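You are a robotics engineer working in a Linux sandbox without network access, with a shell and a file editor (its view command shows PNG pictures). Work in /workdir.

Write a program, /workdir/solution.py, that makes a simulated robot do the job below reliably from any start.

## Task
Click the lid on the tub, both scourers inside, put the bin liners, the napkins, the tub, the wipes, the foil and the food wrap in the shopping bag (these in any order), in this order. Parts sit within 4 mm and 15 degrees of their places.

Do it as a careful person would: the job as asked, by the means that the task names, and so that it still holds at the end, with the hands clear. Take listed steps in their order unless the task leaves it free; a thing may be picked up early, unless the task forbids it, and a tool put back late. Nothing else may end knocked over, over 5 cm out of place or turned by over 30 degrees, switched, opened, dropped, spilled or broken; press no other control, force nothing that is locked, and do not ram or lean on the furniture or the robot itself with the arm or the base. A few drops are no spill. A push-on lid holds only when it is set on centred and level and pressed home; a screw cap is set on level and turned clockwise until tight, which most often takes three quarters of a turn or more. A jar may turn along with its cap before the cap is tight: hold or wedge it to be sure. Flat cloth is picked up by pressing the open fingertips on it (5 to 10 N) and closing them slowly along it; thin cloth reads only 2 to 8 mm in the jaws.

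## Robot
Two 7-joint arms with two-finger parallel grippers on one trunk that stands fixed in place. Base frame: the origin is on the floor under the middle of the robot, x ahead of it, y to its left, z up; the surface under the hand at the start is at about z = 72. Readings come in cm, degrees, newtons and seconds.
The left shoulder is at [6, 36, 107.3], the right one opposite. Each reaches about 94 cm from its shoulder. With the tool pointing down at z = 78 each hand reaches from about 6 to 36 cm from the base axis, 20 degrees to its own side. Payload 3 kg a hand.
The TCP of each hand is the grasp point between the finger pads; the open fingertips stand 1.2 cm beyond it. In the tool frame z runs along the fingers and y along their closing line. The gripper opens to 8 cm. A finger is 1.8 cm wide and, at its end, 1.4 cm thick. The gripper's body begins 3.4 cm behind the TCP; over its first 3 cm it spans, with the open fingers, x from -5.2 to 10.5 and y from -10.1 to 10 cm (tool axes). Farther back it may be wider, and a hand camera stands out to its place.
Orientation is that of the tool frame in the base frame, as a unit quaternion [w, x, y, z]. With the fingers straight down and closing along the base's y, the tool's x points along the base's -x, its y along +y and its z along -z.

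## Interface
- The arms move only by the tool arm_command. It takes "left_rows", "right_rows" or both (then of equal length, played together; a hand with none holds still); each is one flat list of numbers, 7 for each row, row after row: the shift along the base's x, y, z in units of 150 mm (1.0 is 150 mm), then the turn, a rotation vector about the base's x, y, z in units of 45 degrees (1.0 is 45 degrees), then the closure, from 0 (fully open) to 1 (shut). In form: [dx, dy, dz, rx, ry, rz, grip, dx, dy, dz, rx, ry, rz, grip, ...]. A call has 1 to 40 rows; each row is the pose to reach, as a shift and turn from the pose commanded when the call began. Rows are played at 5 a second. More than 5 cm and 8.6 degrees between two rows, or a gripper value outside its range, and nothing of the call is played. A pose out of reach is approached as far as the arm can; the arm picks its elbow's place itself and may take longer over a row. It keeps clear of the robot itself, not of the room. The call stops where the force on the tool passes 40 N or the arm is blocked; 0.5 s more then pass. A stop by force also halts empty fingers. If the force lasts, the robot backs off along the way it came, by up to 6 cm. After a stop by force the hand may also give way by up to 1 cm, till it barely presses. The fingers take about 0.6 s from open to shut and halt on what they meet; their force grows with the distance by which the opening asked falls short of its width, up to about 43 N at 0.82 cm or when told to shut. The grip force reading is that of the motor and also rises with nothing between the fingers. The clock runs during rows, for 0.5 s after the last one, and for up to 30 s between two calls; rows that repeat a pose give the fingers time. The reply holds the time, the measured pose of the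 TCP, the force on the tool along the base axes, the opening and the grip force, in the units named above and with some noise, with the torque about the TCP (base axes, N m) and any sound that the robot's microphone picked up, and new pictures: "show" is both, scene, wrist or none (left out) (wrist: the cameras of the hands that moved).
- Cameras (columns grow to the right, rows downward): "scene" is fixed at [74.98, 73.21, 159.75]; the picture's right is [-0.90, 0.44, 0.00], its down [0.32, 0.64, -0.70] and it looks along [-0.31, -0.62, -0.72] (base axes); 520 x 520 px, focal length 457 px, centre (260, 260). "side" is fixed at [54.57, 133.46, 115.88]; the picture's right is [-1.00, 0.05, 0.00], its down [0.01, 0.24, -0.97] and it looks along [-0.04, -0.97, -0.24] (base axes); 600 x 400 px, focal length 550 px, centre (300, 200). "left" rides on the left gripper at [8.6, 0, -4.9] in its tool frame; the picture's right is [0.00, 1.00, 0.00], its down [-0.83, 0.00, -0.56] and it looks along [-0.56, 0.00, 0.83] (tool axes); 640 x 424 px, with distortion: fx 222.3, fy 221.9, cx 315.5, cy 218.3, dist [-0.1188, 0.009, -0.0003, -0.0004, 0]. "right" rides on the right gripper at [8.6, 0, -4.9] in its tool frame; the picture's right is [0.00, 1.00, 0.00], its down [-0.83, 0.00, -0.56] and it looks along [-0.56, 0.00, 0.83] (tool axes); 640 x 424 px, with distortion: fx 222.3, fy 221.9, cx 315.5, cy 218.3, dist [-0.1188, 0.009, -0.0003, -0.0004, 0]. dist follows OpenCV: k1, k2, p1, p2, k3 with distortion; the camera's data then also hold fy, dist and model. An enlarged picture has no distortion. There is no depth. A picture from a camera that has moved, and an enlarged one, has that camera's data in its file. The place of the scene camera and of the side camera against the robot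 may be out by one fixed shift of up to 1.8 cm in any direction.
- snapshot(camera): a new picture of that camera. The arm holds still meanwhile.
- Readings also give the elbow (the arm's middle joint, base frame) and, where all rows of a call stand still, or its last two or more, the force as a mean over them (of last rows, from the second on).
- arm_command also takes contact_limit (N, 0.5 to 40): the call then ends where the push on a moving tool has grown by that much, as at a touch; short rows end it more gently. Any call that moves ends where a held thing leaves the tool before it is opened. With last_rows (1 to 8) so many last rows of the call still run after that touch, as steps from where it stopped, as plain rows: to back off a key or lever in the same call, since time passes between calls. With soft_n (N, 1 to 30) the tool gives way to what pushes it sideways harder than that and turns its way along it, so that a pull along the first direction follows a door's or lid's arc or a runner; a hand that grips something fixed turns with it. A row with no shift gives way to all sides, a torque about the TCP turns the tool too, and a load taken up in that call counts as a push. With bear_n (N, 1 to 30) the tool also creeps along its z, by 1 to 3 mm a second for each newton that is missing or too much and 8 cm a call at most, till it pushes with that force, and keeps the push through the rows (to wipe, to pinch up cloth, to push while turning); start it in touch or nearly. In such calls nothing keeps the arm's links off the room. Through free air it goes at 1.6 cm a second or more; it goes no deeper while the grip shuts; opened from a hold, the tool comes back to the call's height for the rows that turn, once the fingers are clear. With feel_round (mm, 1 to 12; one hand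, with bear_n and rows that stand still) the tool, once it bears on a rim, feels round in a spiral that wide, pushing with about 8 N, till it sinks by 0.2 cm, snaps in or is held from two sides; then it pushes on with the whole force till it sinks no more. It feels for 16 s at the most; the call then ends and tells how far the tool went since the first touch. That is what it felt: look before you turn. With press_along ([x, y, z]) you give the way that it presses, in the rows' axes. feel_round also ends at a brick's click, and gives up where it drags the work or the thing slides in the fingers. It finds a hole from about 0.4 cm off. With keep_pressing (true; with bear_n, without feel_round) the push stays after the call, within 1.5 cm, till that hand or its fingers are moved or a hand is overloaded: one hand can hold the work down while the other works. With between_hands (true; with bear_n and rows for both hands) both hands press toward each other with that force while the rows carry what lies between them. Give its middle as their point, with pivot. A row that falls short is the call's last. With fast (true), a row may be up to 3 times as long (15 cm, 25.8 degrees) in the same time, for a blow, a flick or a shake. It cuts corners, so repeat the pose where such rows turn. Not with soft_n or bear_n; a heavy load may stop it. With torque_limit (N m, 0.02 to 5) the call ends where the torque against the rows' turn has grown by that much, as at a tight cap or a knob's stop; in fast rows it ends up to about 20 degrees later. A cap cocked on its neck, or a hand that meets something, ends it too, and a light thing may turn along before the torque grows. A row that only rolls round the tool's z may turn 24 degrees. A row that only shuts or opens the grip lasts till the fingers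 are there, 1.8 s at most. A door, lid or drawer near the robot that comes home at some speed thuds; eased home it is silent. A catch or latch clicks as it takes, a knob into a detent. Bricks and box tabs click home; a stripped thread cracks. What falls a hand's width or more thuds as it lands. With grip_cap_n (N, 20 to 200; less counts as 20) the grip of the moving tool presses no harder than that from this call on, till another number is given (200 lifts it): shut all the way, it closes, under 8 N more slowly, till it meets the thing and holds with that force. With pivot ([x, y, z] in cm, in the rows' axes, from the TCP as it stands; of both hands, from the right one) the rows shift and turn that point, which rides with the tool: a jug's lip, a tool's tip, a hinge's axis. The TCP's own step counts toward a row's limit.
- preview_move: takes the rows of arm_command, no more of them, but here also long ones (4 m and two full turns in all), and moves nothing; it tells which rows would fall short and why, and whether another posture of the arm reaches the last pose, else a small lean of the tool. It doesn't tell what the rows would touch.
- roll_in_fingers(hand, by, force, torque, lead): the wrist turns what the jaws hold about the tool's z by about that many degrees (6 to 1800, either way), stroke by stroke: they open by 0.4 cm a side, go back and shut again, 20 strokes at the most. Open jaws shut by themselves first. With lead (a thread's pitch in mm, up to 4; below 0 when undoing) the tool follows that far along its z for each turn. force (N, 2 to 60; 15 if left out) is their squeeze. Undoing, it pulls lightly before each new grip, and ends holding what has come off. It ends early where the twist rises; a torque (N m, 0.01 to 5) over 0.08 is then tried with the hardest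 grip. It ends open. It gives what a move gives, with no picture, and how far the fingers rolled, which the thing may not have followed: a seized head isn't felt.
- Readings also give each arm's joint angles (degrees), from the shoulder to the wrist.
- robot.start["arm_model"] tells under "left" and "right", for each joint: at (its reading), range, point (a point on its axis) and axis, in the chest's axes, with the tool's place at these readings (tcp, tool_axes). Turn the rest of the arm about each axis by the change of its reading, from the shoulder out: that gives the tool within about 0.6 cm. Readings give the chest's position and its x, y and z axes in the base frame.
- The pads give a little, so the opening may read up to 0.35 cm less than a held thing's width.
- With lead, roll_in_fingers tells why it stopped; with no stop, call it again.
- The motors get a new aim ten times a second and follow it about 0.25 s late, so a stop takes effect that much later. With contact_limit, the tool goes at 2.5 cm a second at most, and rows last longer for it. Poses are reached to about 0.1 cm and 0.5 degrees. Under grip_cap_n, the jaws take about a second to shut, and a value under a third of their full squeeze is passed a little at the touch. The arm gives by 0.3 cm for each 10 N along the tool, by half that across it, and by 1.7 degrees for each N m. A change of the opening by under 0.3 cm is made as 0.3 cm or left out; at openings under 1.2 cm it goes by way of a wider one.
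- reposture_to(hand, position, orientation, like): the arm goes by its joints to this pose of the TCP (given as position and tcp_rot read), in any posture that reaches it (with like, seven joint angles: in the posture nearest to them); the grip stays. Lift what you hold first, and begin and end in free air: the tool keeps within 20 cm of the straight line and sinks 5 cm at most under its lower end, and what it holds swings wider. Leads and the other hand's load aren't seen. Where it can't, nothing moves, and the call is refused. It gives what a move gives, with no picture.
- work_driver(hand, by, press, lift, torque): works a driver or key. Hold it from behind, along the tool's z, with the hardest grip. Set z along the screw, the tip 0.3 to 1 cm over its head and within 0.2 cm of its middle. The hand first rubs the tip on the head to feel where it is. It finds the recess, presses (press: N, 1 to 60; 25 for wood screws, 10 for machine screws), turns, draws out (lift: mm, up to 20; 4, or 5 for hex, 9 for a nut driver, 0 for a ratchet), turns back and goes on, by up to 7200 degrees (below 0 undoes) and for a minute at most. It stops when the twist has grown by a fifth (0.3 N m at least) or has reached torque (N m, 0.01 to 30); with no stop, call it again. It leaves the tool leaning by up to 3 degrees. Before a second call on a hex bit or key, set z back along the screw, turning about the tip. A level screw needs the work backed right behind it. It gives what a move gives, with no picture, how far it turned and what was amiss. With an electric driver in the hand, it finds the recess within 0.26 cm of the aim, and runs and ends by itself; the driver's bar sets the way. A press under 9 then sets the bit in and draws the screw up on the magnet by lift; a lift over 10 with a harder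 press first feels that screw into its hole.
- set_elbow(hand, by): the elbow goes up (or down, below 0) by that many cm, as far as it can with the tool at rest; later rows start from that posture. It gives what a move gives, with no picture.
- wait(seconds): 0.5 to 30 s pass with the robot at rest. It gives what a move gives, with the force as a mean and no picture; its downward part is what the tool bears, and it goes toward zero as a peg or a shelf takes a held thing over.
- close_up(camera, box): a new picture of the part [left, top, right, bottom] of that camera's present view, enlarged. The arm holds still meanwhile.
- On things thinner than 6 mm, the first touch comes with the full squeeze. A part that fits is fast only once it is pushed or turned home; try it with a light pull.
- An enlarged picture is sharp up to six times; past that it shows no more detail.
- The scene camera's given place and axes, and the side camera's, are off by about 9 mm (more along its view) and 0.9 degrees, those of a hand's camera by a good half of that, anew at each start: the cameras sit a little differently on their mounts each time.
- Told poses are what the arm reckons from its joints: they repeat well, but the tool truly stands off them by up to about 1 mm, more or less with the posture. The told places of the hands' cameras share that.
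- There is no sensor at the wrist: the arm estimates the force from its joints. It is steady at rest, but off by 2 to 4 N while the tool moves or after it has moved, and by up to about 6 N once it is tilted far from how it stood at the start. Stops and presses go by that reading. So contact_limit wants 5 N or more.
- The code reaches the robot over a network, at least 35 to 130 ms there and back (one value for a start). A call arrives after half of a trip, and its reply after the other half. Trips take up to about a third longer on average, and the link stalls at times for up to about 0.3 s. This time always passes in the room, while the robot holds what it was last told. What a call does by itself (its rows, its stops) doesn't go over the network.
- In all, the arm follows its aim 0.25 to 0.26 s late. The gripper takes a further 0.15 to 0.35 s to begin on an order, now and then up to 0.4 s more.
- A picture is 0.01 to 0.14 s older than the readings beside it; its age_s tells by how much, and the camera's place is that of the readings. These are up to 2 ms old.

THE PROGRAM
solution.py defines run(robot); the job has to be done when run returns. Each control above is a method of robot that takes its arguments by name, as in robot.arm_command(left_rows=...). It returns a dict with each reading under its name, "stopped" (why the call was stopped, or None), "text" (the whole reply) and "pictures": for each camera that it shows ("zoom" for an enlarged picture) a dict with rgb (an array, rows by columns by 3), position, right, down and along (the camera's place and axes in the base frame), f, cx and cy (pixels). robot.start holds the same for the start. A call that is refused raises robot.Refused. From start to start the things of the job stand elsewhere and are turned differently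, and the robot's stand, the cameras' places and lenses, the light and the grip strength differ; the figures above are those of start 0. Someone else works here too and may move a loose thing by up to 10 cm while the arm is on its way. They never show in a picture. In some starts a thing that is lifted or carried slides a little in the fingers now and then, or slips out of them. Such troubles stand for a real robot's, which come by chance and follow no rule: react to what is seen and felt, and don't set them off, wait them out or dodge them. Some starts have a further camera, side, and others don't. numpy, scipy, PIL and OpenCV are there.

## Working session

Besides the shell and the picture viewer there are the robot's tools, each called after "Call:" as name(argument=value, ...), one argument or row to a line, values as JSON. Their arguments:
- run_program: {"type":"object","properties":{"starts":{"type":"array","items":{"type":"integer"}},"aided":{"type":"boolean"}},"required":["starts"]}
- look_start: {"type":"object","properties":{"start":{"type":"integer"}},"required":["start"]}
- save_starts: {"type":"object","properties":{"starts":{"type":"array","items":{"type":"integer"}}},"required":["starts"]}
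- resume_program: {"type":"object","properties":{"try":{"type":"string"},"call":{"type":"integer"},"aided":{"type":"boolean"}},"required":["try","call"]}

Start 0 reads:
time: 0.0
left_position: [48.1, 19.05, 116.5]
left_tcp_rot: [0.0, -0.001, 1.0, 0.0]
left_contact_force: [0.0, 0.0, 0.0]
left_torque: [0.0, 0.0, 0.0]
left_grip_width: 8.0
left_finger_force: 0.0
left_joint angles: [12.8, -19.4, 8.0, 125.1, 2.8, 74.1, 19.6]
left_elbow: [3.0, 35.49, 139.8]
right_position: [50.86, -15.37, 117.4]
right_tcp_rot: [0.0, -0.001, 1.0, 0.0]
right_contact_force: [0.0, 0.0, 0.0]
right_torque: [0.0, 0.0, 0.0]
right_grip_width: 8.0
right_finger_force: 0.1
right_joint angles: [16.2, -12.4, 7.7, 117.1, 1.7, 75.3, 23.2]
right_elbow: [6.9, -34.59, 139.9]
chest position: [-0.01, -0.0, 107.28]
chest axes: [[1.0, 0.0004, 0.0], [-0.0004, 1.0, 0.0], [0.0, 0.0, 1.0]]
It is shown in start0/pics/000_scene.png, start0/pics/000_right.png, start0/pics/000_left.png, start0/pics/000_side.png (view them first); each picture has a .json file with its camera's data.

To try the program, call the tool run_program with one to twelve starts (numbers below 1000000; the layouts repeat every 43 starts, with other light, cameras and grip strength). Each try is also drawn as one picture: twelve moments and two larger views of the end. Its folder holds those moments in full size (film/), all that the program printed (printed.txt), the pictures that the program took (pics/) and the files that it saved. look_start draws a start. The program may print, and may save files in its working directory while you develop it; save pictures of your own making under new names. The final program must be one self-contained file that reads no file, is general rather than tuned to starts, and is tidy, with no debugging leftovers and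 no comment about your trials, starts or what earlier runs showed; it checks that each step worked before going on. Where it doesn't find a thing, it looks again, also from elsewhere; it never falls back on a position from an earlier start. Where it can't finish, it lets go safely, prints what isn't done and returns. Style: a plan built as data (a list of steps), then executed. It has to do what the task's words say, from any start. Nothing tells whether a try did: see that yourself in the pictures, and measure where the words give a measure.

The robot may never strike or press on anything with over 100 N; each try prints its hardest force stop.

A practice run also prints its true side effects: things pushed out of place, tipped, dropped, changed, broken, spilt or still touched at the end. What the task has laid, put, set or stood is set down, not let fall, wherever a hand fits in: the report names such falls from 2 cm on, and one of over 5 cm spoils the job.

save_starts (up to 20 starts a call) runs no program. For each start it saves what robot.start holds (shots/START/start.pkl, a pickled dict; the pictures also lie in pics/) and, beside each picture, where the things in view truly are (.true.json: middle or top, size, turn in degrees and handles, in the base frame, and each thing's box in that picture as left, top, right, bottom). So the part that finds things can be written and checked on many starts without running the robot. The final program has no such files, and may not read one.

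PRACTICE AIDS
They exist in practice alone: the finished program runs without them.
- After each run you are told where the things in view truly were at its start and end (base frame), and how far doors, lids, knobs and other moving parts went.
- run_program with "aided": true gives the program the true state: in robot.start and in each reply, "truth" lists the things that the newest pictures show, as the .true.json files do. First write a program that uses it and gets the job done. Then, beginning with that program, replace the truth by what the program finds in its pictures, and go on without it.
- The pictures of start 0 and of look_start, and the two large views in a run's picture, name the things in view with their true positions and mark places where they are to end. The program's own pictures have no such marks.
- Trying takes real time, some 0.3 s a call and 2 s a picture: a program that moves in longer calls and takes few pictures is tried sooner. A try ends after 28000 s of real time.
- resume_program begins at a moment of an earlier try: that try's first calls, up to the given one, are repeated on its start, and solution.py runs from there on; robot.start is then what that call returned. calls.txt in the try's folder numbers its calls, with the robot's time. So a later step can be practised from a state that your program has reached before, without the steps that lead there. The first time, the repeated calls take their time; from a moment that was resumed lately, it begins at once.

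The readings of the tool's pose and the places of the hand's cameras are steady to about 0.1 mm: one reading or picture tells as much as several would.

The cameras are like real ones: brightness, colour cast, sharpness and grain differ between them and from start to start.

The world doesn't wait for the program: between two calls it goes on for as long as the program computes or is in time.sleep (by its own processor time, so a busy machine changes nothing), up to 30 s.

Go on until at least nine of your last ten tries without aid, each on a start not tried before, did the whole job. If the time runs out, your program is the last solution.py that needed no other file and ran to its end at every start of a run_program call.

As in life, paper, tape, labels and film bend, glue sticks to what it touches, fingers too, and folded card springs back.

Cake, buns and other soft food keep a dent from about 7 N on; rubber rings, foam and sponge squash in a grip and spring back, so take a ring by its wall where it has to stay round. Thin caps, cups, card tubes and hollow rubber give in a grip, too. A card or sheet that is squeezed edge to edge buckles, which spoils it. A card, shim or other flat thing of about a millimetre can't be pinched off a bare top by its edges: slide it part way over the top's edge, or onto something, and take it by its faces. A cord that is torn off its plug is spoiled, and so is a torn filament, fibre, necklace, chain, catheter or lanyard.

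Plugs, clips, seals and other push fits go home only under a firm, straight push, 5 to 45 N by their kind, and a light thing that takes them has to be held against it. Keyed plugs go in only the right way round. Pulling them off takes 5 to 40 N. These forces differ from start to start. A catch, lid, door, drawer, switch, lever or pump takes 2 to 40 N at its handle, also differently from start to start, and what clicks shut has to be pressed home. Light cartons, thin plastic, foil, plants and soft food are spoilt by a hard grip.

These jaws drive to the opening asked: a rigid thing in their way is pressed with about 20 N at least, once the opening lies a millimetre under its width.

```bash
cd /workdir; ls -laR . | head -60; cat start0/pics/*.json; nproc; free -g; python3 -V; pip list 2>/dev/null
```

```text
.:
total 16
drwxr-xr-x  4 agent agent 4096 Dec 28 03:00 .
drwxr-xr-x 22 root  root  4096 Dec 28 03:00 ..
drwxr-xr-x  2 agent agent 4096 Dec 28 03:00 pics
drwxr-xr-x  3 agent agent 4096 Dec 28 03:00 start0

./pics:
total 8
drwxr-xr-x 2 agent agent 4096 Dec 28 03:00 .
drwxr-xr-x 4 agent agent 4096 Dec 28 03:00 ..

./start0:
total 12
drwxr-xr-x 3 agent agent 4096 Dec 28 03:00 .
drwxr-xr-x 4 agent agent 4096 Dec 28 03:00 ..
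drwxr-xr-x 2 agent agent 4096 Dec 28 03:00 pics

./start0/pics:
total 1424
drwxr-xr-x 2 agent agent   4096 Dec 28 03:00 .
drwxr-xr-x 3 agent agent   4096 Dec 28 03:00 ..
-rw-r--r-- 1 agent agent    271 Jan  1  1970 000_left.json
-rw-r--r-- 1 agent agent 337127 Jan  1  1970 000_left.png
-rw-r--r-- 1 agent agent    271 Jan  1  1970 000_right.json
-rw-r--r-- 1 agent agent 306208 Jan  1  1970 000_right.png
-rw-r--r-- 1 agent agent    196 Jan  1  1970 000_scene.json
-rw-r--r-- 1 agent agent 417400 Jan  1  1970 000_scene.png
-rw-r--r-- 1 agent agent    196 Jan  1  1970 000_side.json
-rw-r--r-- 1 agent agent 365981 Jan  1  1970 000_side.png
{"position": [39.51, 19.06, 121.27], "right": [-0.0022, 1.0, -0.0006], "down": [0.827, 0.0022, 0.5621], "along": [0.5621, 0.0008, -0.827], "f": 222.3, "cx": 315.5, "cy": 218.3, "fy": 221.9, "dist": [-0.1188, 0.009, -0.0003, -0.0004, 0], "model": "radial", "age_s": 0.035}{"position": [42.31, -15.45, 122.24], "right": [-0.0021, 1.0, -0.001], "down": [0.8271, 0.0022, 0.562], "along": [0.562, 0.0004, -0.8271], "f": 222.3, "cx": 315.5, "cy": 218.3, "fy": 221.9, "dist": [-0.1188, 0.009, -0.0003, -0.0004, 0], "model": "radial", "age_s": 0.039}{"position": [74.98, 73.21, 159.75], "right": [-0.8966, 0.4428, 0.0], "down": [0.3184, 0.6446, -0.6951], "along": [-0.3078, -0.6232, -0.7189], "f": 457.2, "cx": 260.0, "cy": 260.0, "age_s": 0.036}{"position": [54.57, 133.46, 115.88], "right": [-0.999, 0.0457, 0.0], "down": [0.0111, 0.2435, -0.9698], "along": [-0.0443, -0.9688, -0.2437], "f": 549.5, "cx": 300.0, "cy": 200.0, "age_s": 0.014}2
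               total        used        free      shared  buff/cache   available
Mem:               3           0           3           0           0           3
Swap:              0           0           0
Python 3.13.15
```

View /workdir/start0/pics/000_scene.png

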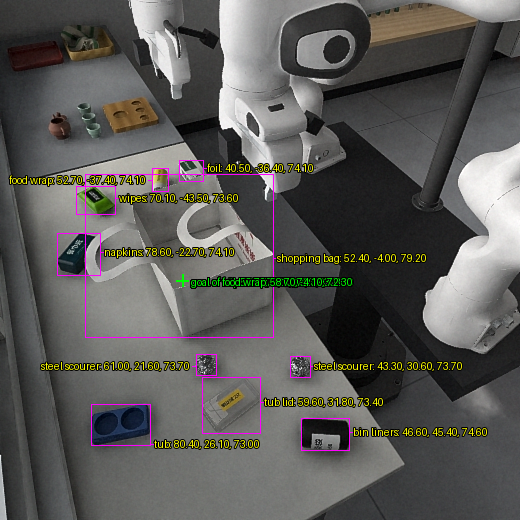

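View /workdir/start0/pics/000_right.png

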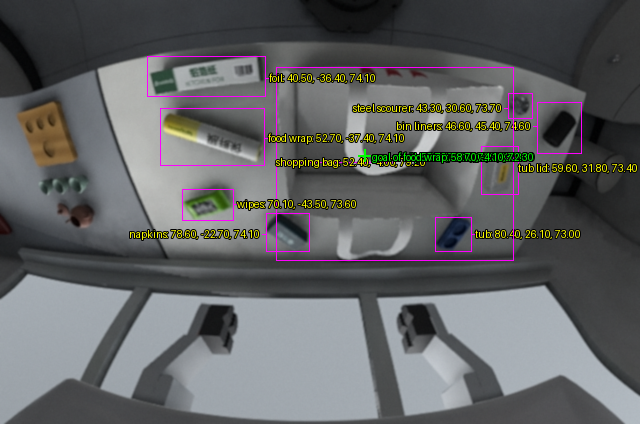

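View /workdir/start0/pics/000_left.png

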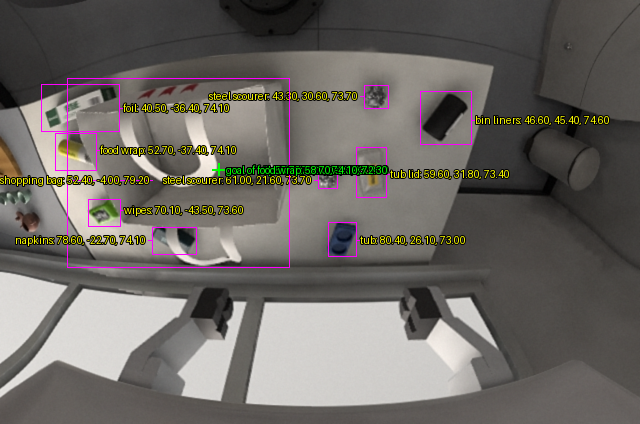

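View /workdir/start0/pics/000_side.png

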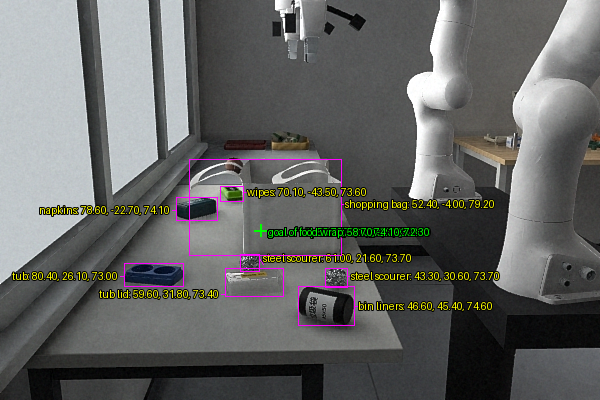

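Call:
save_starts(
  starts=[0,1,2,3,4,5,6,7,8,9,10,11,12,13,14,15,16,17,18,19],
)

```text
shots/0: start.pkl, pics/000_scene.true.json, pics/000_right.true.json, pics/000_left.true.json, pics/000_side.true.json
shots/1: start.pkl, pics/000_scene.true.json, pics/000_right.true.json, pics/000_left.true.json, pics/000_side.true.json
shots/2: start.pkl, pics/000_scene.true.json, pics/000_right.true.json, pics/000_left.true.json, pics/000_side.true.json
shots/3: start.pkl, pics/000_scene.true.json, pics/000_right.true.json, pics/000_left.true.json, pics/000_side.true.json
shots/4: start.pkl, pics/000_scene.true.json, pics/000_right.true.json, pics/000_left.true.json, pics/000_side.true.json
shots/5: start.pkl, pics/000_scene.true.json, pics/000_right.true.json, pics/000_left.true.json, pics/000_side.true.json
shots/6: start.pkl, pics/000_scene.true.json, pics/000_right.true.json, pics/000_left.true.json, pics/000_side.true.json
shots/7: start.pkl, pics/000_scene.true.json, pics/000_right.true.json, pics/000_left.true.json, pics/000_side.true.json
shots/8: start.pkl, pics/000_scene.true.json, pics/000_right.true.json, pics/000_left.true.json, pics/000_side.true.json
shots/9: start.pkl, pics/000_scene.true.json, pics/000_right.true.json, pics/000_left.true.json, pics/000_side.true.json
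shots/10: start.pkl, pics/000_scene.true.json, pics/000_right.true.json, pics/000_left.true.json, pics/000_side.true.json
shots/11: start.pkl, pics/000_scene.true.json, pics/000_right.true.json, pics/000_left.true.json, pics/000_side.true.json
shots/12: start.pkl, pics/000_scene.true.json, pics/000_right.true.json, pics/000_left.true.json, pics/000_side.true.json
shots/13: start.pkl, pics/000_scene.true.json, pics/000_right.true.json, pics/000_left.true.json, pics/000_side.true.json
shots/14: start.pkl, pics/000_scene.true.json, pics/000_right.true.json, pics/000_left.true.json, pics/000_side.true.json
shots/15: start.pkl, pics/000_scene.true.json, pics/000_right.true.json, pics/000_left.true.json, pics/000_side.true.json
shots/16: start.pkl, pics/000_scene.true.json, pics/000_right.true.json, pics/000_left.true.json, pics/000_side.true.json
shots/17: start.pkl, pics/000_scene.true.json, pics/000_right.true.json, pics/000_left.true.json, pics/000_side.true.json
shots/18: start.pkl, pics/000_scene.true.json, pics/000_right.true.json, pics/000_left.true.json, pics/000_side.true.json
shots/19: start.pkl, pics/000_scene.true.json, pics/000_right.true.json, pics/000_left.true.json, pics/000_side.true.json
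```

```bash
cd /workdir; ls -R shots | head -40; python3 -c "
import numpy, scipy, PIL, cv2; print(numpy.__version__, scipy.__version__, PIL.__version__, cv2.__version__)
import importlib
for m in ['torch','sklearn','skimage','matplotlib','mujoco','numba','jax']:
    try: importlib.import_module(m); print(m,'ok')
    except Exception as e: print(m,'no')
"; which gcc g++ cc
```

```text
shots:
0
1
10
11
12
13
14
15
16
17
18
19
2
3
4
5
6
7
8
9

shots/0:
pics
start.pkl

shots/0/pics:
000_left.json
000_left.png
000_left.true.json
000_right.json
000_right.png
000_right.true.json
000_scene.json
000_scene.png
000_scene.true.json
000_side.json
000_side.png
000_side.true.json

2.3.5 1.16.1 12.3.0 4.12.0
torch no
sklearn no
skimage no
matplotlib no
mujoco ok
numba no
jax nowhich: no gcc in (/usr/local/sbin:/usr/local/bin:/usr/sbin:/usr/bin:/sbin:/bin)
which: no g++ in (/usr/local/sbin:/usr/local/bin:/usr/sbin:/usr/bin:/sbin:/bin)
which: no cc in (/usr/local/sbin:/usr/local/bin:/usr/sbin:/usr/bin:/sbin:/bin)
```

```bash
cd /workdir; cat shots/0/pics/000_scene.true.json; echo; python3 -c "
import pickle
s=pickle.load(open('shots/0/start.pkl','rb'))
for k,v in s.items():
    if k=='pictures':
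        for c,p in v.items(): print(c,{a:(b if a!='rgb' else b.shape) for a,b in p.items()})
    else: print(k,v)
"
```

```text
{"time_s": 0.0, "things": [{"name": "tub", "centre": [80.4, 26.1, 73.0], "size": [10.8, 5.8, 2.1], "yaw": -14.0, "tilt": 0, "foot_top_z": [72.0, 74.1], "box": [91, 404, 150, 445]}, {"name": "steel scourer", "centre": [61.0, 21.6, 73.7], "size": [4.2, 4.2, 3.4], "yaw": 110.0, "tilt": 0, "foot_top_z": [72.0, 75.4], "box": [196, 354, 216, 375]}, {"name": "steel scourer", "centre": [43.3, 30.6, 73.7], "size": [4.2, 4.2, 3.4], "yaw": 65.0, "tilt": 0, "foot_top_z": [72.0, 75.4], "box": [290, 356, 310, 377]}, {"name": "tub lid", "centre": [59.6, 31.8, 73.4], "size": [10.8, 5.8, 2.9], "yaw": -167.0, "tilt": 0, "foot_top_z": [72.0, 74.9], "box": [202, 377, 260, 433]}, {"name": "bin liners", "centre": [46.6, 45.4, 74.6], "size": [5.2, 5.2, 8.5], "yaw": 151.0, "tilt": 90, "foot_top_z": [72.0, 77.2], "box": [301, 418, 349, 450]}, {"name": "shopping bag", "centre": [52.4, -4.0, 79.2], "corners": [[40.7, 12.0, 72.0], [40.7, -20.0, 72.0], [76.0, -9.0, 87.2], [75.6, 1.2, 86.4]], "top_z": 90.0, "box": [85, 174, 273, 337]}, {"name": "napkins", "centre": [78.6, -22.7, 74.1], "size": [11.0, 5.6, 4.2], "yaw": -133.0, "tilt": 0, "foot_top_z": [72.0, 76.2], "box": [57, 233, 100, 275]}, {"name": "wipes", "centre": [70.1, -43.5, 73.6], "size": [5.9, 12.7, 3.3], "yaw": -162.0, "tilt": 0, "foot_top_z": [72.0, 75.3], "box": [76, 186, 115, 214]}, {"name": "foil", "centre": [40.5, -36.4, 74.1], "size": [21.5, 4.2, 4.2], "yaw": 93.0, "tilt": 0, "foot_top_z": [72.0, 76.2], "box": [179, 160, 203, 181]}, {"name": "food wrap", "centre": [52.7, -37.4, 74.1], "size": [4.2, 21.0, 4.2], "yaw": 159.0, "tilt": 0, "foot_top_z": [72.0, 76.2], "box": [152, 168, 168, 191]}]}
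stopped None
text time: 0.0
left_position: [48.1, 19.05, 116.5]
left_tcp_rot: [0.0, -0.001, 1.0, 0.0]
left_contact_force: [0.0, 0.0, 0.0]
left_torque: [0.0, 0.0, 0.0]
left_grip_width: 8.0
left_finger_force: 0.0
left_joint angles: [12.8, -19.4, 8.0, 125.1, 2.8, 74.1, 19.6]
left_elbow: [3.0, 35.49, 139.8]
right_position: [50.86, -15.37, 117.4]
right_tcp_rot: [0.0, -0.001, 1.0, 0.0]
right_contact_force: [0.0, 0.0, 0.0]
right_torque: [0.0, 0.0, 0.0]
right_grip_width: 8.0
right_finger_force: 0.1
right_joint angles: [16.2, -12.4, 7.7, 117.1, 1.7, 75.3, 23.2]
right_elbow: [6.9, -34.59, 139.9]
chest position: [-0.01, -0.0, 107.28]
chest axes: [[1.0, 0.0004, 0.0], [-0.0004, 1.0, 0.0], [0.0, 0.0, 1.0]]
time 0.0
left_position [48.1, 19.05, 116.5]
left_tcp_rot [0.0, -0.001, 1.0, 0.0]
left_contact_force [0.0, 0.0, 0.0]
left_torque [0.0, 0.0, 0.0]
left_grip_width 8.0
left_finger_force 0.0
left_joint angles [12.8, -19.4, 8.0, 125.1, 2.8, 74.1, 19.6]
left_elbow [3.0, 35.49, 139.8]
right_position [50.86, -15.37, 117.4]
right_tcp_rot [0.0, -0.001, 1.0, 0.0]
right_contact_force [0.0, 0.0, 0.0]
right_torque [0.0, 0.0, 0.0]
right_grip_width 8.0
right_finger_force 0.1
right_joint angles [16.2, -12.4, 7.7, 117.1, 1.7, 75.3, 23.2]
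right_elbow [6.9, -34.59, 139.9]
chest position [-0.01, -0.0, 107.28]
chest axes [[1.0, 0.0004, 0.0], [-0.0004, 1.0, 0.0], [0.0, 0.0, 1.0]]
scene {'position': array([ 74.98,  73.21, 159.75]), 'right': array([-0.8966,  0.4428,  0.    ]), 'down': array([ 0.3184,  0.6446, -0.6951]), 'along': array([-0.3078, -0.6232, -0.7189]), 'f': 457.2, 'cx': 260.0, 'cy': 260.0, 'age_s': 0.036, 'rgb': (520, 520, 3)}
right {'position': array([ 42.31, -15.45, 122.24]), 'right': array([-0.0021,  1.    , -0.001 ]), 'down': array([0.8271, 0.0022, 0.562 ]), 'along': array([ 5.620e-01,  4.000e-04, -8.271e-01]), 'f': 222.3, 'cx': 315.5, 'cy': 218.3, 'fy': 221.9, 'dist': array([-0.1188,  0.009 , -0.0003, -0.0004,  0.    ]), 'model': 'radial', 'age_s': 0.039, 'rgb': (424, 640, 3)}
left {'position': array([ 39.51,  19.06, 121.27]), 'right': array([-2.2e-03,  1.0e+00, -6.0e-04]), 'down': array([0.827 , 0.0022, 0.5621]), 'along': array([ 5.621e-01,  8.000e-04, -8.270e-01]), 'f': 222.3, 'cx': 315.5, 'cy': 218.3, 'fy': 221.9, 'dist': array([-0.1188,  0.009 , -0.0003, -0.0004,  0.    ]), 'model': 'radial', 'age_s': 0.035, 'rgb': (424, 640, 3)}
side {'position': array([ 54.57, 133.46, 115.88]), 'right': array([-0.999 ,  0.0457,  0.    ]), 'down': array([ 0.0111,  0.2435, -0.9698]), 'along': array([-0.0443, -0.9688, -0.2437]), 'f': 549.5, 'cx': 300.0, 'cy': 200.0, 'age_s': 0.014, 'rgb': (400, 600, 3)}
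arm_model {'left': {'at': [12.78, -19.37, 8.02, 125.13, 2.76, 74.12, 19.63], 'range': [[-164.0, 164.0], [-99.0, 99.0], [-164.0, 164.0], [6.0, 174.0], [-164.0, 164.0], [-33.0, 179.0], [-209.0, 119.0]], 'point': [[6.0, 36.0, 0.0], [6.0, 36.0, 0.0], [-4.22, 38.32, 29.81], [3.04, 35.49, 32.52], [39.82, 21.97, 29.91], [39.82, 21.97, 29.91], [48.11, 19.02, 19.21]], 'axis': [[0.0, 0.0, -1.0], [0.2213, 0.9752, 0.0], [0.3235, -0.0734, -0.9434], [0.3475, 0.9365, 0.0463], [-0.9059, 0.3226, 0.2742], [0.3355, 0.9421, 0.0], [0.0005, -0.0002, 1.0]], 'slides': [False, False, False, False, False, False, False], 'tcp': [48.1, 19.03, 9.21], 'tool_axes': [[-1.0, -0.0006, 0.0005], [-0.0006, 1.0, 0.0002], [-0.0005, 0.0002, -1.0]]}, 'right': {'at': [16.21, -12.41, 7.68, 117.08, 1.7, 75.26, 23.23], 'range': [[-164.0, 164.0], [-99.0, 99.0], [-164.0, 164.0], [6.0, 174.0], [-164.0, 164.0], [-33.0, 179.0], [-209.0, 119.0]], 'point': [[6.0, -36.0, 0.0], [6.0, -36.0, 0.0], [-0.52, -37.9, 30.86], [6.84, -34.61, 32.62], [42.78, -18.87, 30.8], [42.78, -18.87, 30.8], [50.86, -15.4, 20.09]], 'axis': [[0.0, 0.0, 1.0], [-0.2792, 0.9602, 0.0], [-0.2063, -0.06, 0.9767], [-0.4021, 0.9151, -0.0287], [0.8882, 0.3822, -0.2551], [-0.3953, 0.9185, 0.0], [-0.0006, -0.0003, -1.0]], 'slides': [False, False, False, False, False, False, False], 'tcp': [50.85, -15.4, 10.09], 'tool_axes': [[-1.0, -0.0009, 0.0006], [-0.0009, 1.0, -0.0003], [-0.0006, -0.0003, -1.0]]}}
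```

Call:
save_starts(
  starts=[20,21,22,23,24,25,26,27,28,29],
)

```text
shots/20: start.pkl, pics/000_scene.true.json, pics/000_right.true.json, pics/000_left.true.json, pics/000_side.true.json
shots/21: start.pkl, pics/000_scene.true.json, pics/000_right.true.json, pics/000_left.true.json, pics/000_side.true.json
shots/22: start.pkl, pics/000_scene.true.json, pics/000_right.true.json, pics/000_left.true.json, pics/000_side.true.json
shots/23: start.pkl, pics/000_scene.true.json, pics/000_right.true.json, pics/000_left.true.json, pics/000_side.true.json
shots/24: start.pkl, pics/000_scene.true.json, pics/000_right.true.json, pics/000_left.true.json, pics/000_side.true.json
shots/25: start.pkl, pics/000_scene.true.json, pics/000_right.true.json, pics/000_left.true.json, pics/000_side.true.json
shots/26: start.pkl, pics/000_scene.true.json, pics/000_right.true.json, pics/000_left.true.json, pics/000_side.true.json
shots/27: start.pkl, pics/000_scene.true.json, pics/000_right.true.json, pics/000_left.true.json, pics/000_side.true.json
shots/28: start.pkl, pics/000_scene.true.json, pics/000_right.true.json, pics/000_left.true.json, pics/000_side.true.json
shots/29: start.pkl, pics/000_scene.true.json, pics/000_right.true.json, pics/000_left.true.json, pics/000_side.true.json
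```

```bash
cd /workdir; mkdir -p dev; cat > dev/truths.py <<'E'
import json,glob,pickle
for s in range(30):
    T={}
    for c in ['scene','left','right','side']:
        try: d=json.load(open(f'shots/{s}/pics/000_{c}.true.json'))
        except: continue
        for t in d['things']:
            k=t['name']+(str(t['centre']) if 'scour' in t['name'] else '')
            T[k]=t
    st=pickle.load(open(f'shots/{s}/start.pkl','rb'))
    print('---',s,st['left_position'],st['right_position'],st['chest position'],list(st['pictures']))
    for k,t in T.items():
        print('  ',t['name'],t['centre'],t.get('size'),t.get('yaw'),t.get('tilt'),t.get('foot_top_z'),t.get('corners',''),t.get('top_z',''))
E
python3 dev/truths.py | head -150
```

```text
--- 0 [48.1, 19.05, 116.5] [50.86, -15.37, 117.4] [-0.01, -0.0, 107.28] ['scene', 'right', 'left', 'side']
   tub [80.4, 26.1, 73.0] [10.8, 5.8, 2.1] -14.0 0 [72.0, 74.1]  
   steel scourer [61.0, 21.6, 73.7] [4.2, 4.2, 3.4] 110.0 0 [72.0, 75.4]  
   steel scourer [43.3, 30.6, 73.7] [4.2, 4.2, 3.4] 65.0 0 [72.0, 75.4]  
   tub lid [59.6, 31.8, 73.4] [10.8, 5.8, 2.9] -167.0 0 [72.0, 74.9]  
   bin liners [46.6, 45.4, 74.6] [5.2, 5.2, 8.5] 151.0 90 [72.0, 77.2]  
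   shopping bag [52.4, -4.0, 79.2] None None None None [[40.7, 12.0, 72.0], [40.7, -20.0, 72.0], [76.0, -9.0, 87.2], [75.6, 1.2, 86.4]] 90.0
   napkins [78.6, -22.7, 74.1] [11.0, 5.6, 4.2] -133.0 0 [72.0, 76.2]  
   wipes [70.1, -43.5, 73.6] [5.9, 12.7, 3.3] -162.0 0 [72.0, 75.3]  
   foil [40.5, -36.4, 74.1] [21.5, 4.2, 4.2] 93.0 0 [72.0, 76.2]  
   food wrap [52.7, -37.4, 74.1] [4.2, 21.0, 4.2] 159.0 0 [72.0, 76.2]  
--- 1 [58.79, 17.61, 112.61] [53.44, -34.42, 117.77] [0.0, -0.0, 107.31] ['scene', 'right', 'left', 'side']
   tub [35.7, 13.4, 73.0] [10.8, 5.8, 2.1] -100.0 0 [72.0, 74.1]  
   steel scourer [30.4, 26.6, 73.7] [4.2, 4.2, 3.4] 105.0 0 [72.0, 75.4]  
   steel scourer [66.6, -1.4, 73.7] [4.2, 4.2, 3.4] 5.0 0 [72.0, 75.4]  
   tub lid [42.1, 35.1, 73.4] [10.8, 5.8, 2.9] -46.0 0 [72.0, 74.9]  
   bin liners [55.2, 22.6, 74.6] [5.2, 5.2, 8.5] 106.0 90 [72.0, 77.2]  
   shopping bag [42.4, -14.0, 79.2] None None None None [[30.7, 2.0, 72.0], [30.7, -30.0, 72.0], [66.0, -19.0, 87.2], [65.6, -8.8, 86.4]] 90.0
   napkins [60.9, -35.1, 74.1] [11.0, 5.6, 4.2] 3.0 0 [72.0, 76.2]  
   wipes [54.4, -56.8, 73.6] [5.9, 12.7, 3.3] 76.0 0 [72.0, 75.3]  
   foil [31.7, -43.5, 74.1] [21.5, 4.2, 4.2] -88.0 0 [72.0, 76.2]  
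   food wrap [39.5, -47.6, 74.1] [4.2, 21.0, 4.2] 171.0 0 [72.0, 76.2]  
--- 2 [52.63, 30.38, 119.27] [53.74, -7.15, 114.83] [-0.0, -0.0, 107.3] ['scene', 'right', 'left', 'side']
   tub [70.4, 36.2, 73.0] [10.8, 5.8, 2.1] 23.0 0 [72.0, 74.1]  
   steel scourer [56.0, 52.4, 73.7] [4.2, 4.2, 3.4] -117.0 0 [72.0, 75.4]  
   steel scourer [53.5, 36.6, 73.7] [4.2, 4.2, 3.4] -57.0 0 [72.0, 75.4]  
   tub lid [73.3, 47.9, 73.4] [10.8, 5.8, 2.9] -12.0 0 [72.0, 74.9]  
   bin liners [88.9, 19.5, 74.6] [5.2, 5.2, 8.5] 162.0 90 [72.0, 77.2]  
   shopping bag [62.4, 6.0, 79.2] None None None None [[50.7, 22.0, 72.0], [50.7, -10.0, 72.0], [86.0, 1.0, 87.2], [85.6, 11.2, 86.4]] 90.0
   napkins [85.3, -22.7, 74.1] [11.0, 5.6, 4.2] 36.0 0 [72.0, 76.2]  
   wipes [84.5, -34.5, 73.6] [5.9, 12.7, 3.3] -95.0 0 [72.0, 75.3]  
   foil [51.1, -26.3, 74.1] [21.5, 4.2, 4.2] -80.0 0 [72.0, 76.2]  
   food wrap [63.3, -21.7, 74.1] [4.2, 21.0, 4.2] 176.0 0 [72.0, 76.2]  
--- 3 [58.6, 19.96, 112.16] [61.26, -24.2, 118.96] [0.0, -0.0, 107.3] ['scene', 'right', 'left', 'side']
   tub [54.2, 21.0, 73.0] [10.8, 5.8, 2.1] -43.0 0 [72.0, 74.1]  
   steel scourer [55.7, 37.4, 73.7] [4.2, 4.2, 3.4] 162.0 0 [72.0, 75.4]  
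   steel scourer [78.1, 24.3, 73.7] [4.2, 4.2, 3.4] 59.0 0 [72.0, 75.4]  
   tub lid [39.7, 34.4, 73.4] [10.8, 5.8, 2.9] -147.0 0 [72.0, 74.9]  
   bin liners [71.6, 6.5, 74.6] [5.2, 5.2, 8.5] -115.0 90 [72.0, 77.2]  
   shopping bag [47.4, -9.0, 79.2] None None None None [[35.7, 7.0, 72.0], [35.7, -25.0, 72.0], [71.0, -14.0, 87.2], [70.6, -3.8, 86.4]] 90.0
   napkins [64.8, -20.5, 74.1] [11.0, 5.6, 4.2] -85.0 0 [72.0, 76.2]  
   wipes [69.2, -47.8, 73.6] [5.9, 12.7, 3.3] 65.0 0 [72.0, 75.3]  
   foil [37.1, -40.0, 74.1] [21.5, 4.2, 4.2] -81.0 0 [72.0, 76.2]  
   food wrap [46.1, -36.2, 74.1] [4.2, 21.0, 4.2] -180.0 0 [72.0, 76.2]  
--- 4 [45.15, 36.99, 120.13] [48.2, -5.42, 121.06] [0.03, 0.0, 107.29] ['scene', 'right', 'left', 'side']
   tub [55.8, 50.7, 73.0] [10.8, 5.8, 2.1] -84.0 0 [72.0, 74.1]  
   steel scourer [49.6, 41.0, 73.7] [4.2, 4.2, 3.4] 81.0 0 [72.0, 75.4]  
   steel scourer [62.9, 31.6, 73.7] [4.2, 4.2, 3.4] 46.0 0 [72.0, 75.4]  
   tub lid [75.4, 38.5, 73.4] [10.8, 5.8, 2.9] 140.0 0 [72.0, 74.9]  
   bin liners [88.9, 30.7, 74.6] [5.2, 5.2, 8.5] -171.0 90 [72.0, 77.2]  
   shopping bag [62.4, 6.0, 79.2] None None None None [[50.7, 22.0, 72.0], [50.7, -10.0, 72.0], [86.0, 1.0, 87.2], [85.6, 11.2, 86.4]] 90.0
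   napkins [70.4, -21.5, 74.1] [11.0, 5.6, 4.2] -71.0 0 [72.0, 76.2]  
   wipes [81.6, -22.3, 73.6] [5.9, 12.7, 3.3] 168.0 0 [72.0, 75.3]  
   foil [51.3, -33.9, 74.1] [21.5, 4.2, 4.2] -91.0 0 [72.0, 76.2]  
   food wrap [57.8, -30.5, 74.1] [4.2, 21.0, 4.2] 1.0 0 [72.0, 76.2]  
--- 5 [64.09, 15.31, 119.67] [47.33, -41.46, 120.99] [-0.01, 0.01, 107.3] ['scene', 'right', 'left', 'side']
   tub [54.8, 8.0, 73.0] [10.8, 5.8, 2.1] 171.0 0 [72.0, 74.1]  
   steel scourer [39.6, 21.2, 73.7] [4.2, 4.2, 3.4] -36.0 0 [72.0, 75.4]  
   steel scourer [42.4, 2.8, 73.7] [4.2, 4.2, 3.4] 129.0 0 [72.0, 75.4]  
   tub lid [71.2, 0.6, 73.4] [10.8, 5.8, 2.9] -81.0 0 [72.0, 74.9]  
   bin liners [60.9, 20.7, 74.6] [5.2, 5.2, 8.5] 100.0 90 [72.0, 77.2]  
   shopping bag [47.4, -19.0, 79.2] None None None None [[35.7, -3.0, 72.0], [35.7, -35.0, 72.0], [71.0, -24.0, 87.2], [70.6, -13.8, 86.4]] 90.0
   napkins [79.0, -40.6, 74.1] [11.0, 5.6, 4.2] -5.0 0 [72.0, 76.2]  
   wipes [65.0, -68.8, 73.6] [5.9, 12.7, 3.3] -122.0 0 [72.0, 75.3]  
   foil [36.6, -47.1, 74.1] [21.5, 4.2, 4.2] 95.0 0 [72.0, 76.2]  
   food wrap [47.7, -46.6, 74.1] [4.2, 21.0, 4.2] -176.0 0 [72.0, 76.2]  
--- 6 [52.36, 25.89, 115.6] [64.2, -19.01, 112.43] [0.02, -0.0, 107.29] ['scene', 'right', 'left', 'side']
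   tub [61.2, 35.8, 73.0] [10.8, 5.8, 2.1] -105.0 0 [72.0, 74.1]  
   steel scourer [49.5, 42.1, 73.7] [4.2, 4.2, 3.4] 87.0 0 [72.0, 75.4]  
   steel scourer [40.9, 20.8, 73.7] [4.2, 4.2, 3.4] -34.0 0 [72.0, 75.4]  
   tub lid [52.8, 21.4, 73.4] [10.8, 5.8, 2.9] 94.0 0 [72.0, 74.9]  
   bin liners [79.1, 16.4, 74.6] [5.2, 5.2, 8.5] 157.0 90 [72.0, 77.2]  
   shopping bag [52.4, -4.0, 79.2] None None None None [[40.7, 12.0, 72.0], [40.7, -20.0, 72.0], [76.0, -9.0, 87.2], [75.6, 1.2, 86.4]] 90.0
   napkins [72.3, -30.3, 74.1] [11.0, 5.6, 4.2] -130.0 0 [72.0, 76.2]  
   wipes [69.3, -47.3, 73.6] [5.9, 12.7, 3.3] -128.0 0 [72.0, 75.3]  
   foil [41.6, -31.6, 74.1] [21.5, 4.2, 4.2] -100.0 0 [72.0, 76.2]  
   food wrap [50.7, -33.5, 74.1] [4.2, 21.0, 4.2] 179.0 0 [72.0, 76.2]  
--- 7 [59.55, 27.58, 118.16] [55.54, -34.55, 115.55] [-0.0, 0.0, 107.31] ['scene', 'right', 'left', 'side']
   tub [39.6, 16.6, 73.0] [10.8, 5.8, 2.1] 133.0 0 [72.0, 74.1]  
   steel scourer [39.3, 40.6, 73.7] [4.2, 4.2, 3.4] 142.0 0 [72.0, 75.4]  
   steel scourer [51.7, 19.4, 73.7] [4.2, 4.2, 3.4] -32.0 0 [72.0, 75.4]  
   tub lid [64.1, 24.3, 73.4] [10.8, 5.8, 2.9] -30.0 0 [72.0, 74.9]  
   bin liners [70.2, 10.3, 74.6] [5.2, 5.2, 8.5] 49.0 90 [72.0, 77.2]  
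   shopping bag [47.4, -9.0, 79.2] None None None None [[35.7, 7.0, 72.0], [35.7, -25.0, 72.0], [71.0, -14.0, 87.2], [70.6, -3.8, 86.4]] 90.0
   napkins [72.4, -26.4, 74.1] [11.0, 5.6, 4.2] 104.0 0 [72.0, 76.2]  
   wipes [57.4, -50.0, 73.6] [5.9, 12.7, 3.3] -111.0 0 [72.0, 75.3]  
   foil [36.5, -38.9, 74.1] [21.5, 4.2, 4.2] -92.0 0 [72.0, 76.2]  
   food wrap [46.1, -40.9, 74.1] [4.2, 21.0, 4.2] 2.0 0 [72.0, 76.2]  
--- 8 [52.53, 35.5, 121.51] [50.02, -13.83, 119.94] [0.0, -0.0, 107.3] ['scene', 'right', 'left', 'side']
   tub [43.8, 28.5, 73.0] [10.8, 5.8, 2.1] -180.0 0 [72.0, 74.1]  
   steel scourer [61.2, 23.3, 73.7] [4.2, 4.2, 3.4] 29.0 0 [72.0, 75.4]  
   steel scourer [33.4, 42.9, 73.7] [4.2, 4.2, 3.4] -146.0 0 [72.0, 75.4]  
   tub lid [50.0, 41.0, 73.4] [10.8, 5.8, 2.9] -89.0 0 [72.0, 74.9]  
   bin liners [63.7, 40.8, 74.6] [5.2, 5.2, 8.5] -56.0 90 [72.0, 77.2]  
   shopping bag [47.4, 1.0, 79.2] None None None None [[35.7, 17.0, 72.0], [35.7, -15.0, 72.0], [71.0, -4.0, 87.2], [70.6, 6.2, 86.4]] 90.0
   napkins [73.8, -14.0, 74.1] [11.0, 5.6, 4.2] 51.0 0 [72.0, 76.2]  
   wipes [55.9, -36.6, 73.6] [5.9, 12.7, 3.3] -34.0 0 [72.0, 75.3]  
   foil [36.2, -40.2, 74.1] [21.5, 4.2, 4.2] -85.0 0 [72.0, 76.2]  
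   food wrap [43.9, -29.5, 74.1] [4.2, 21.0, 4.2] -177.0 0 [72.0, 76.2]  
--- 9 [56.06, 30.63, 120.7] [58.8, -8.86, 117.36] [-0.01, -0.0, 107.29] ['scene', 'right', 'left', 'side']
   tub [59.1, 35.0, 73.0] [10.8, 5.8, 2.1] 86.0 0 [72.0, 74.1]  
   steel scourer [50.5, 34.7, 73.7] [4.2, 4.2, 3.4] 117.0 0 [72.0, 75.4]  
   steel scourer [73.4, 34.6, 73.7] [4.2, 4.2, 3.4] 67.0 0 [72.0, 75.4]  
   tub lid [79.2, 24.3, 73.4] [10.8, 5.8, 2.9] 144.0 0 [72.0, 74.9]  
   bin liners [62.4, 54.9, 74.6] [5.2, 5.2, 8.5] 70.0 90 [72.0, 77.2]  
   shopping bag [62.4, 6.0, 79.2] None None None None [[50.7, 22.0, 72.0], [50.7, -10.0, 72.0], [86.0, 1.0, 87.2], [85.6, 11.2, 86.4]] 90.0
   napkins [89.2, -13.8, 74.1] [11.0, 5.6, 4.2] -95.0 0 [72.0, 76.2]  
   wipes [67.0, -30.4, 73.6] [5.9, 12.7, 3.3] 85.0 0 [72.0, 75.3]  
   foil [61.7, -18.8, 74.1] [21.5, 4.2, 4.2] 1.0 0 [72.0, 76.2]  
   food wrap [68.4, -41.2, 74.1] [4.2, 21.0, 4.2] 98.0 0 [72.0, 76.2]  
--- 10 [41.01, 54.88, 120.1] [48.22, 5.3, 119.03] [-0.01, -0.01, 107.28] ['scene', 'right', 'left', 'side']
   tub [38.7, 65.8, 73.0] [10.8, 5.8, 2.1] -15.0 0 [72.0, 74.1]  
   steel scourer [50.7, 72.9, 73.7] [4.2, 4.2, 3.4] 163.0 0 [72.0, 75.4]  
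   steel scourer [41.0, 56.9, 73.7] [4.2, 4.2, 3.4] 24.0 0 [72.0, 75.4]  
   tub lid [63.4, 48.4, 73.4] [10.8, 5.8, 2.9] 69.0 0 [72.0, 74.9]  
   bin liners [61.8, 77.6, 74.6] [5.2, 5.2, 8.5] 129.0 90 [72.0, 77.2]  
   shopping bag [42.4, 36.0, 79.2] None None None None [[30.7, 52.0, 72.0], [30.7, 20.0, 72.0], [66.0, 31.0, 87.2], [65.6, 41.2, 86.4]] 90.0
   napkins [65.8, 6.8, 74.1] [11.0, 5.6, 4.2] 78.0 0 [72.0, 76.2]  
   wipes [53.5, 6.9, 73.6] [5.9, 12.7, 3.3] 171.0 0 [72.0, 75.3]  
   foil [31.5, 3.5, 74.1] [21.5, 4.2, 4.2] -91.0 0 [72.0, 76.2]  
   food wrap [43.9, 1.0, 74.1] [4.2, 21.0, 4.2] -1.0 0 [72.0, 76.2]  
--- 11 [60.41, 22.86, 113.28] [48.33, -33.61, 121.86] [0.01, -0.0, 107.29] ['scene', 'right', 'left', 'side']
   tub [35.8, 16.4, 73.0] [10.8, 5.8, 2.1] -168.0 0 [72.0, 74.1]  
   steel scourer [38.3, 34.2, 73.7] [4.2, 4.2, 3.4] -141.0 0 [72.0, 75.4]  
   steel scourer [34.5, 25.1, 73.7] [4.2, 4.2, 3.4] -17.0 0 [72.0, 75.4]  
   tub lid [60.9, 26.4, 73.4] [10.8, 5.8, 2.9] -79.0 0 [72.0, 74.9]  
   bin liners [52.0, 7.9, 74.6] [5.2, 5.2, 8.5] 161.0 90 [72.0, 77.2]  
   shopping bag [42.4, -14.0, 79.2] None None None None [[30.7, 2.0, 72.0], [30.7, -30.0, 72.0], [66.0, -19.0, 87.2], [65.6, -8.8, 86.4]] 90.0
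   napkins [58.1, -28.5, 74.1] [11.0, 5.6, 4.2] -96.0 0 [72.0, 76.2]  
   wipes [70.3, -48.7, 73.6] [5.9, 12.7, 3.3] 159.0 0 [72.0, 75.3]  
   foil [31.5, -57.0, 74.1] [21.5, 4.2, 4.2] 85.0 0 [72.0, 76.2]  
   food wrap [40.3, -43.2, 74.1] [4.2, 21.0, 4.2] 169.0 0 [72.0, 76.2]  
--- 12 [47.58, 23.0, 121.59] [53.24, -19.07, 115.93] [-0.02, -0.01, 107.31] ['scene', 'right', 'left', 'side']
   tub [69.3, 23.3, 73.0] [10.8, 5.8, 2.1] -108.0 0 [72.0, 74.1]  
   steel scourer [50.6, 34.2, 73.7] [4.2, 4.2, 3.4] 61.0 0 [72.0, 75.4]  
   steel scourer [52.4, 19.6, 73.7] [4.2, 4.2, 3.4] 50.0 0 [72.0, 75.4]  
   tub lid [64.0, 38.0, 73.4] [10.8, 5.8, 2.9] -130.0 0 [72.0, 74.9]  
   bin liners [80.4, 18.5, 74.6] [5.2, 5.2, 8.5] 107.0 90 [72.0, 77.2]  
   shopping bag [62.4, -4.0, 79.2] None None None None [[50.7, 12.0, 72.0], [50.7, -20.0, 72.0], [86.0, -9.0, 87.2], [85.6, 1.2, 86.4]] 90.0
   napkins [85.0, -24.5, 74.1] [11.0, 5.6, 4.2] 144.0 0 [72.0, 76.2]  
   wipes [84.2, -50.7, 73.6] [5.9, 12.7, 3.3] 31.0 0 [72.0, 75.3]  
   foil [52.6, -41.1, 74.1] [21.5, 4.2, 4.2] -95.0 0 [72.0, 76.2]  
   food wrap [60.5, -41.2, 74.1] [4.2, 21.0, 4.2] -174.0 0 [72.0, 76.2]  
--- 13 [65.25, 21.45, 114.27] [61.45, -27.84, 115.25] [0.01, 0.02, 107.32] ['scene', 'right', 'left', 'side']
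   tub [55.5, 19.7, 73.0] [10.8, 5.8, 2.1] -29.0 0 [72.0, 74.1]  
   steel scourer [41.7, 16.4, 73.7] [4.2, 4.2, 3.4] 20.0 0 [72.0, 75.4]  
   steel scourer [56.0, 39.9, 73.7] [4.2, 4.2, 3.4] -85.0 0 [72.0, 75.4]  
   tub lid [45.2, 33.5, 73.4] [10.8, 5.8, 2.9] -9.0 0 [72.0, 74.9]  
   bin liners [75.2, 20.1, 74.6] [5.2, 5.2, 8.5] -157.0 90 [72.0, 77.2]  
   shopping bag [52.4, -4.0, 79.2] None None None None [[40.7, 12.0, 72.0], [40.7, -20.0, 72.0], [76.0, -9.0, 87.2], [75.6, 1.2, 86.4]] 90.0Traceback (most recent call last):
  File "/workdir/dev/truths.py", line 13, in <module>
    print('  ',t['name'],t['centre'],t.get('size'),t.get('yaw'),t.get('tilt'),t.get('foot_top_z'),t.get('corners',''),t.get('top_z',''))
    ~~~~~^^^^^^^^^^^^^^^^^^^^^^^^^^^^^^^^^^^^^^^^^^^^^^^^^^^^^^^^^^^^^^^^^^^^^^^^^^^^^^^^^^^^^^^^^^^^^^^^^^^^^^^^^^^^^^^^^^^^^^^^^^^^^^^
BrokenPipeError: [Errno 32] Broken pipe
```

```bash
cd /workdir; cat > dev/mont.py <<'E'
import pickle,cv2,numpy as np,sys
cam=sys.argv[1]; ss=[int(a) for a in sys.argv[3:]]
ims=[]
for s in ss:
    st=pickle.load(open(f'shots/{s}/start.pkl','rb'))
    im=st['pictures'][cam]['rgb'][...,::-1].copy()
    cv2.putText(im,str(s),(5,20),0,0.7,(0,255,255),2)
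    ims.append(im)
n=3
while len(ims)%n: ims.append(ims[0]*0)
cv2.imwrite(sys.argv[2],np.vstack([np.hstack(ims[i:i+n]) for i in range(0,len(ims),n)]))
E
python3 dev/mont.py scene /tmp/a.png 0 1 2 3 4 5 6 7 8; python3 dev/mont.py left /tmp/b.png 0 1 2 3 4 5 6 7 8
```

```text
(no output)
```

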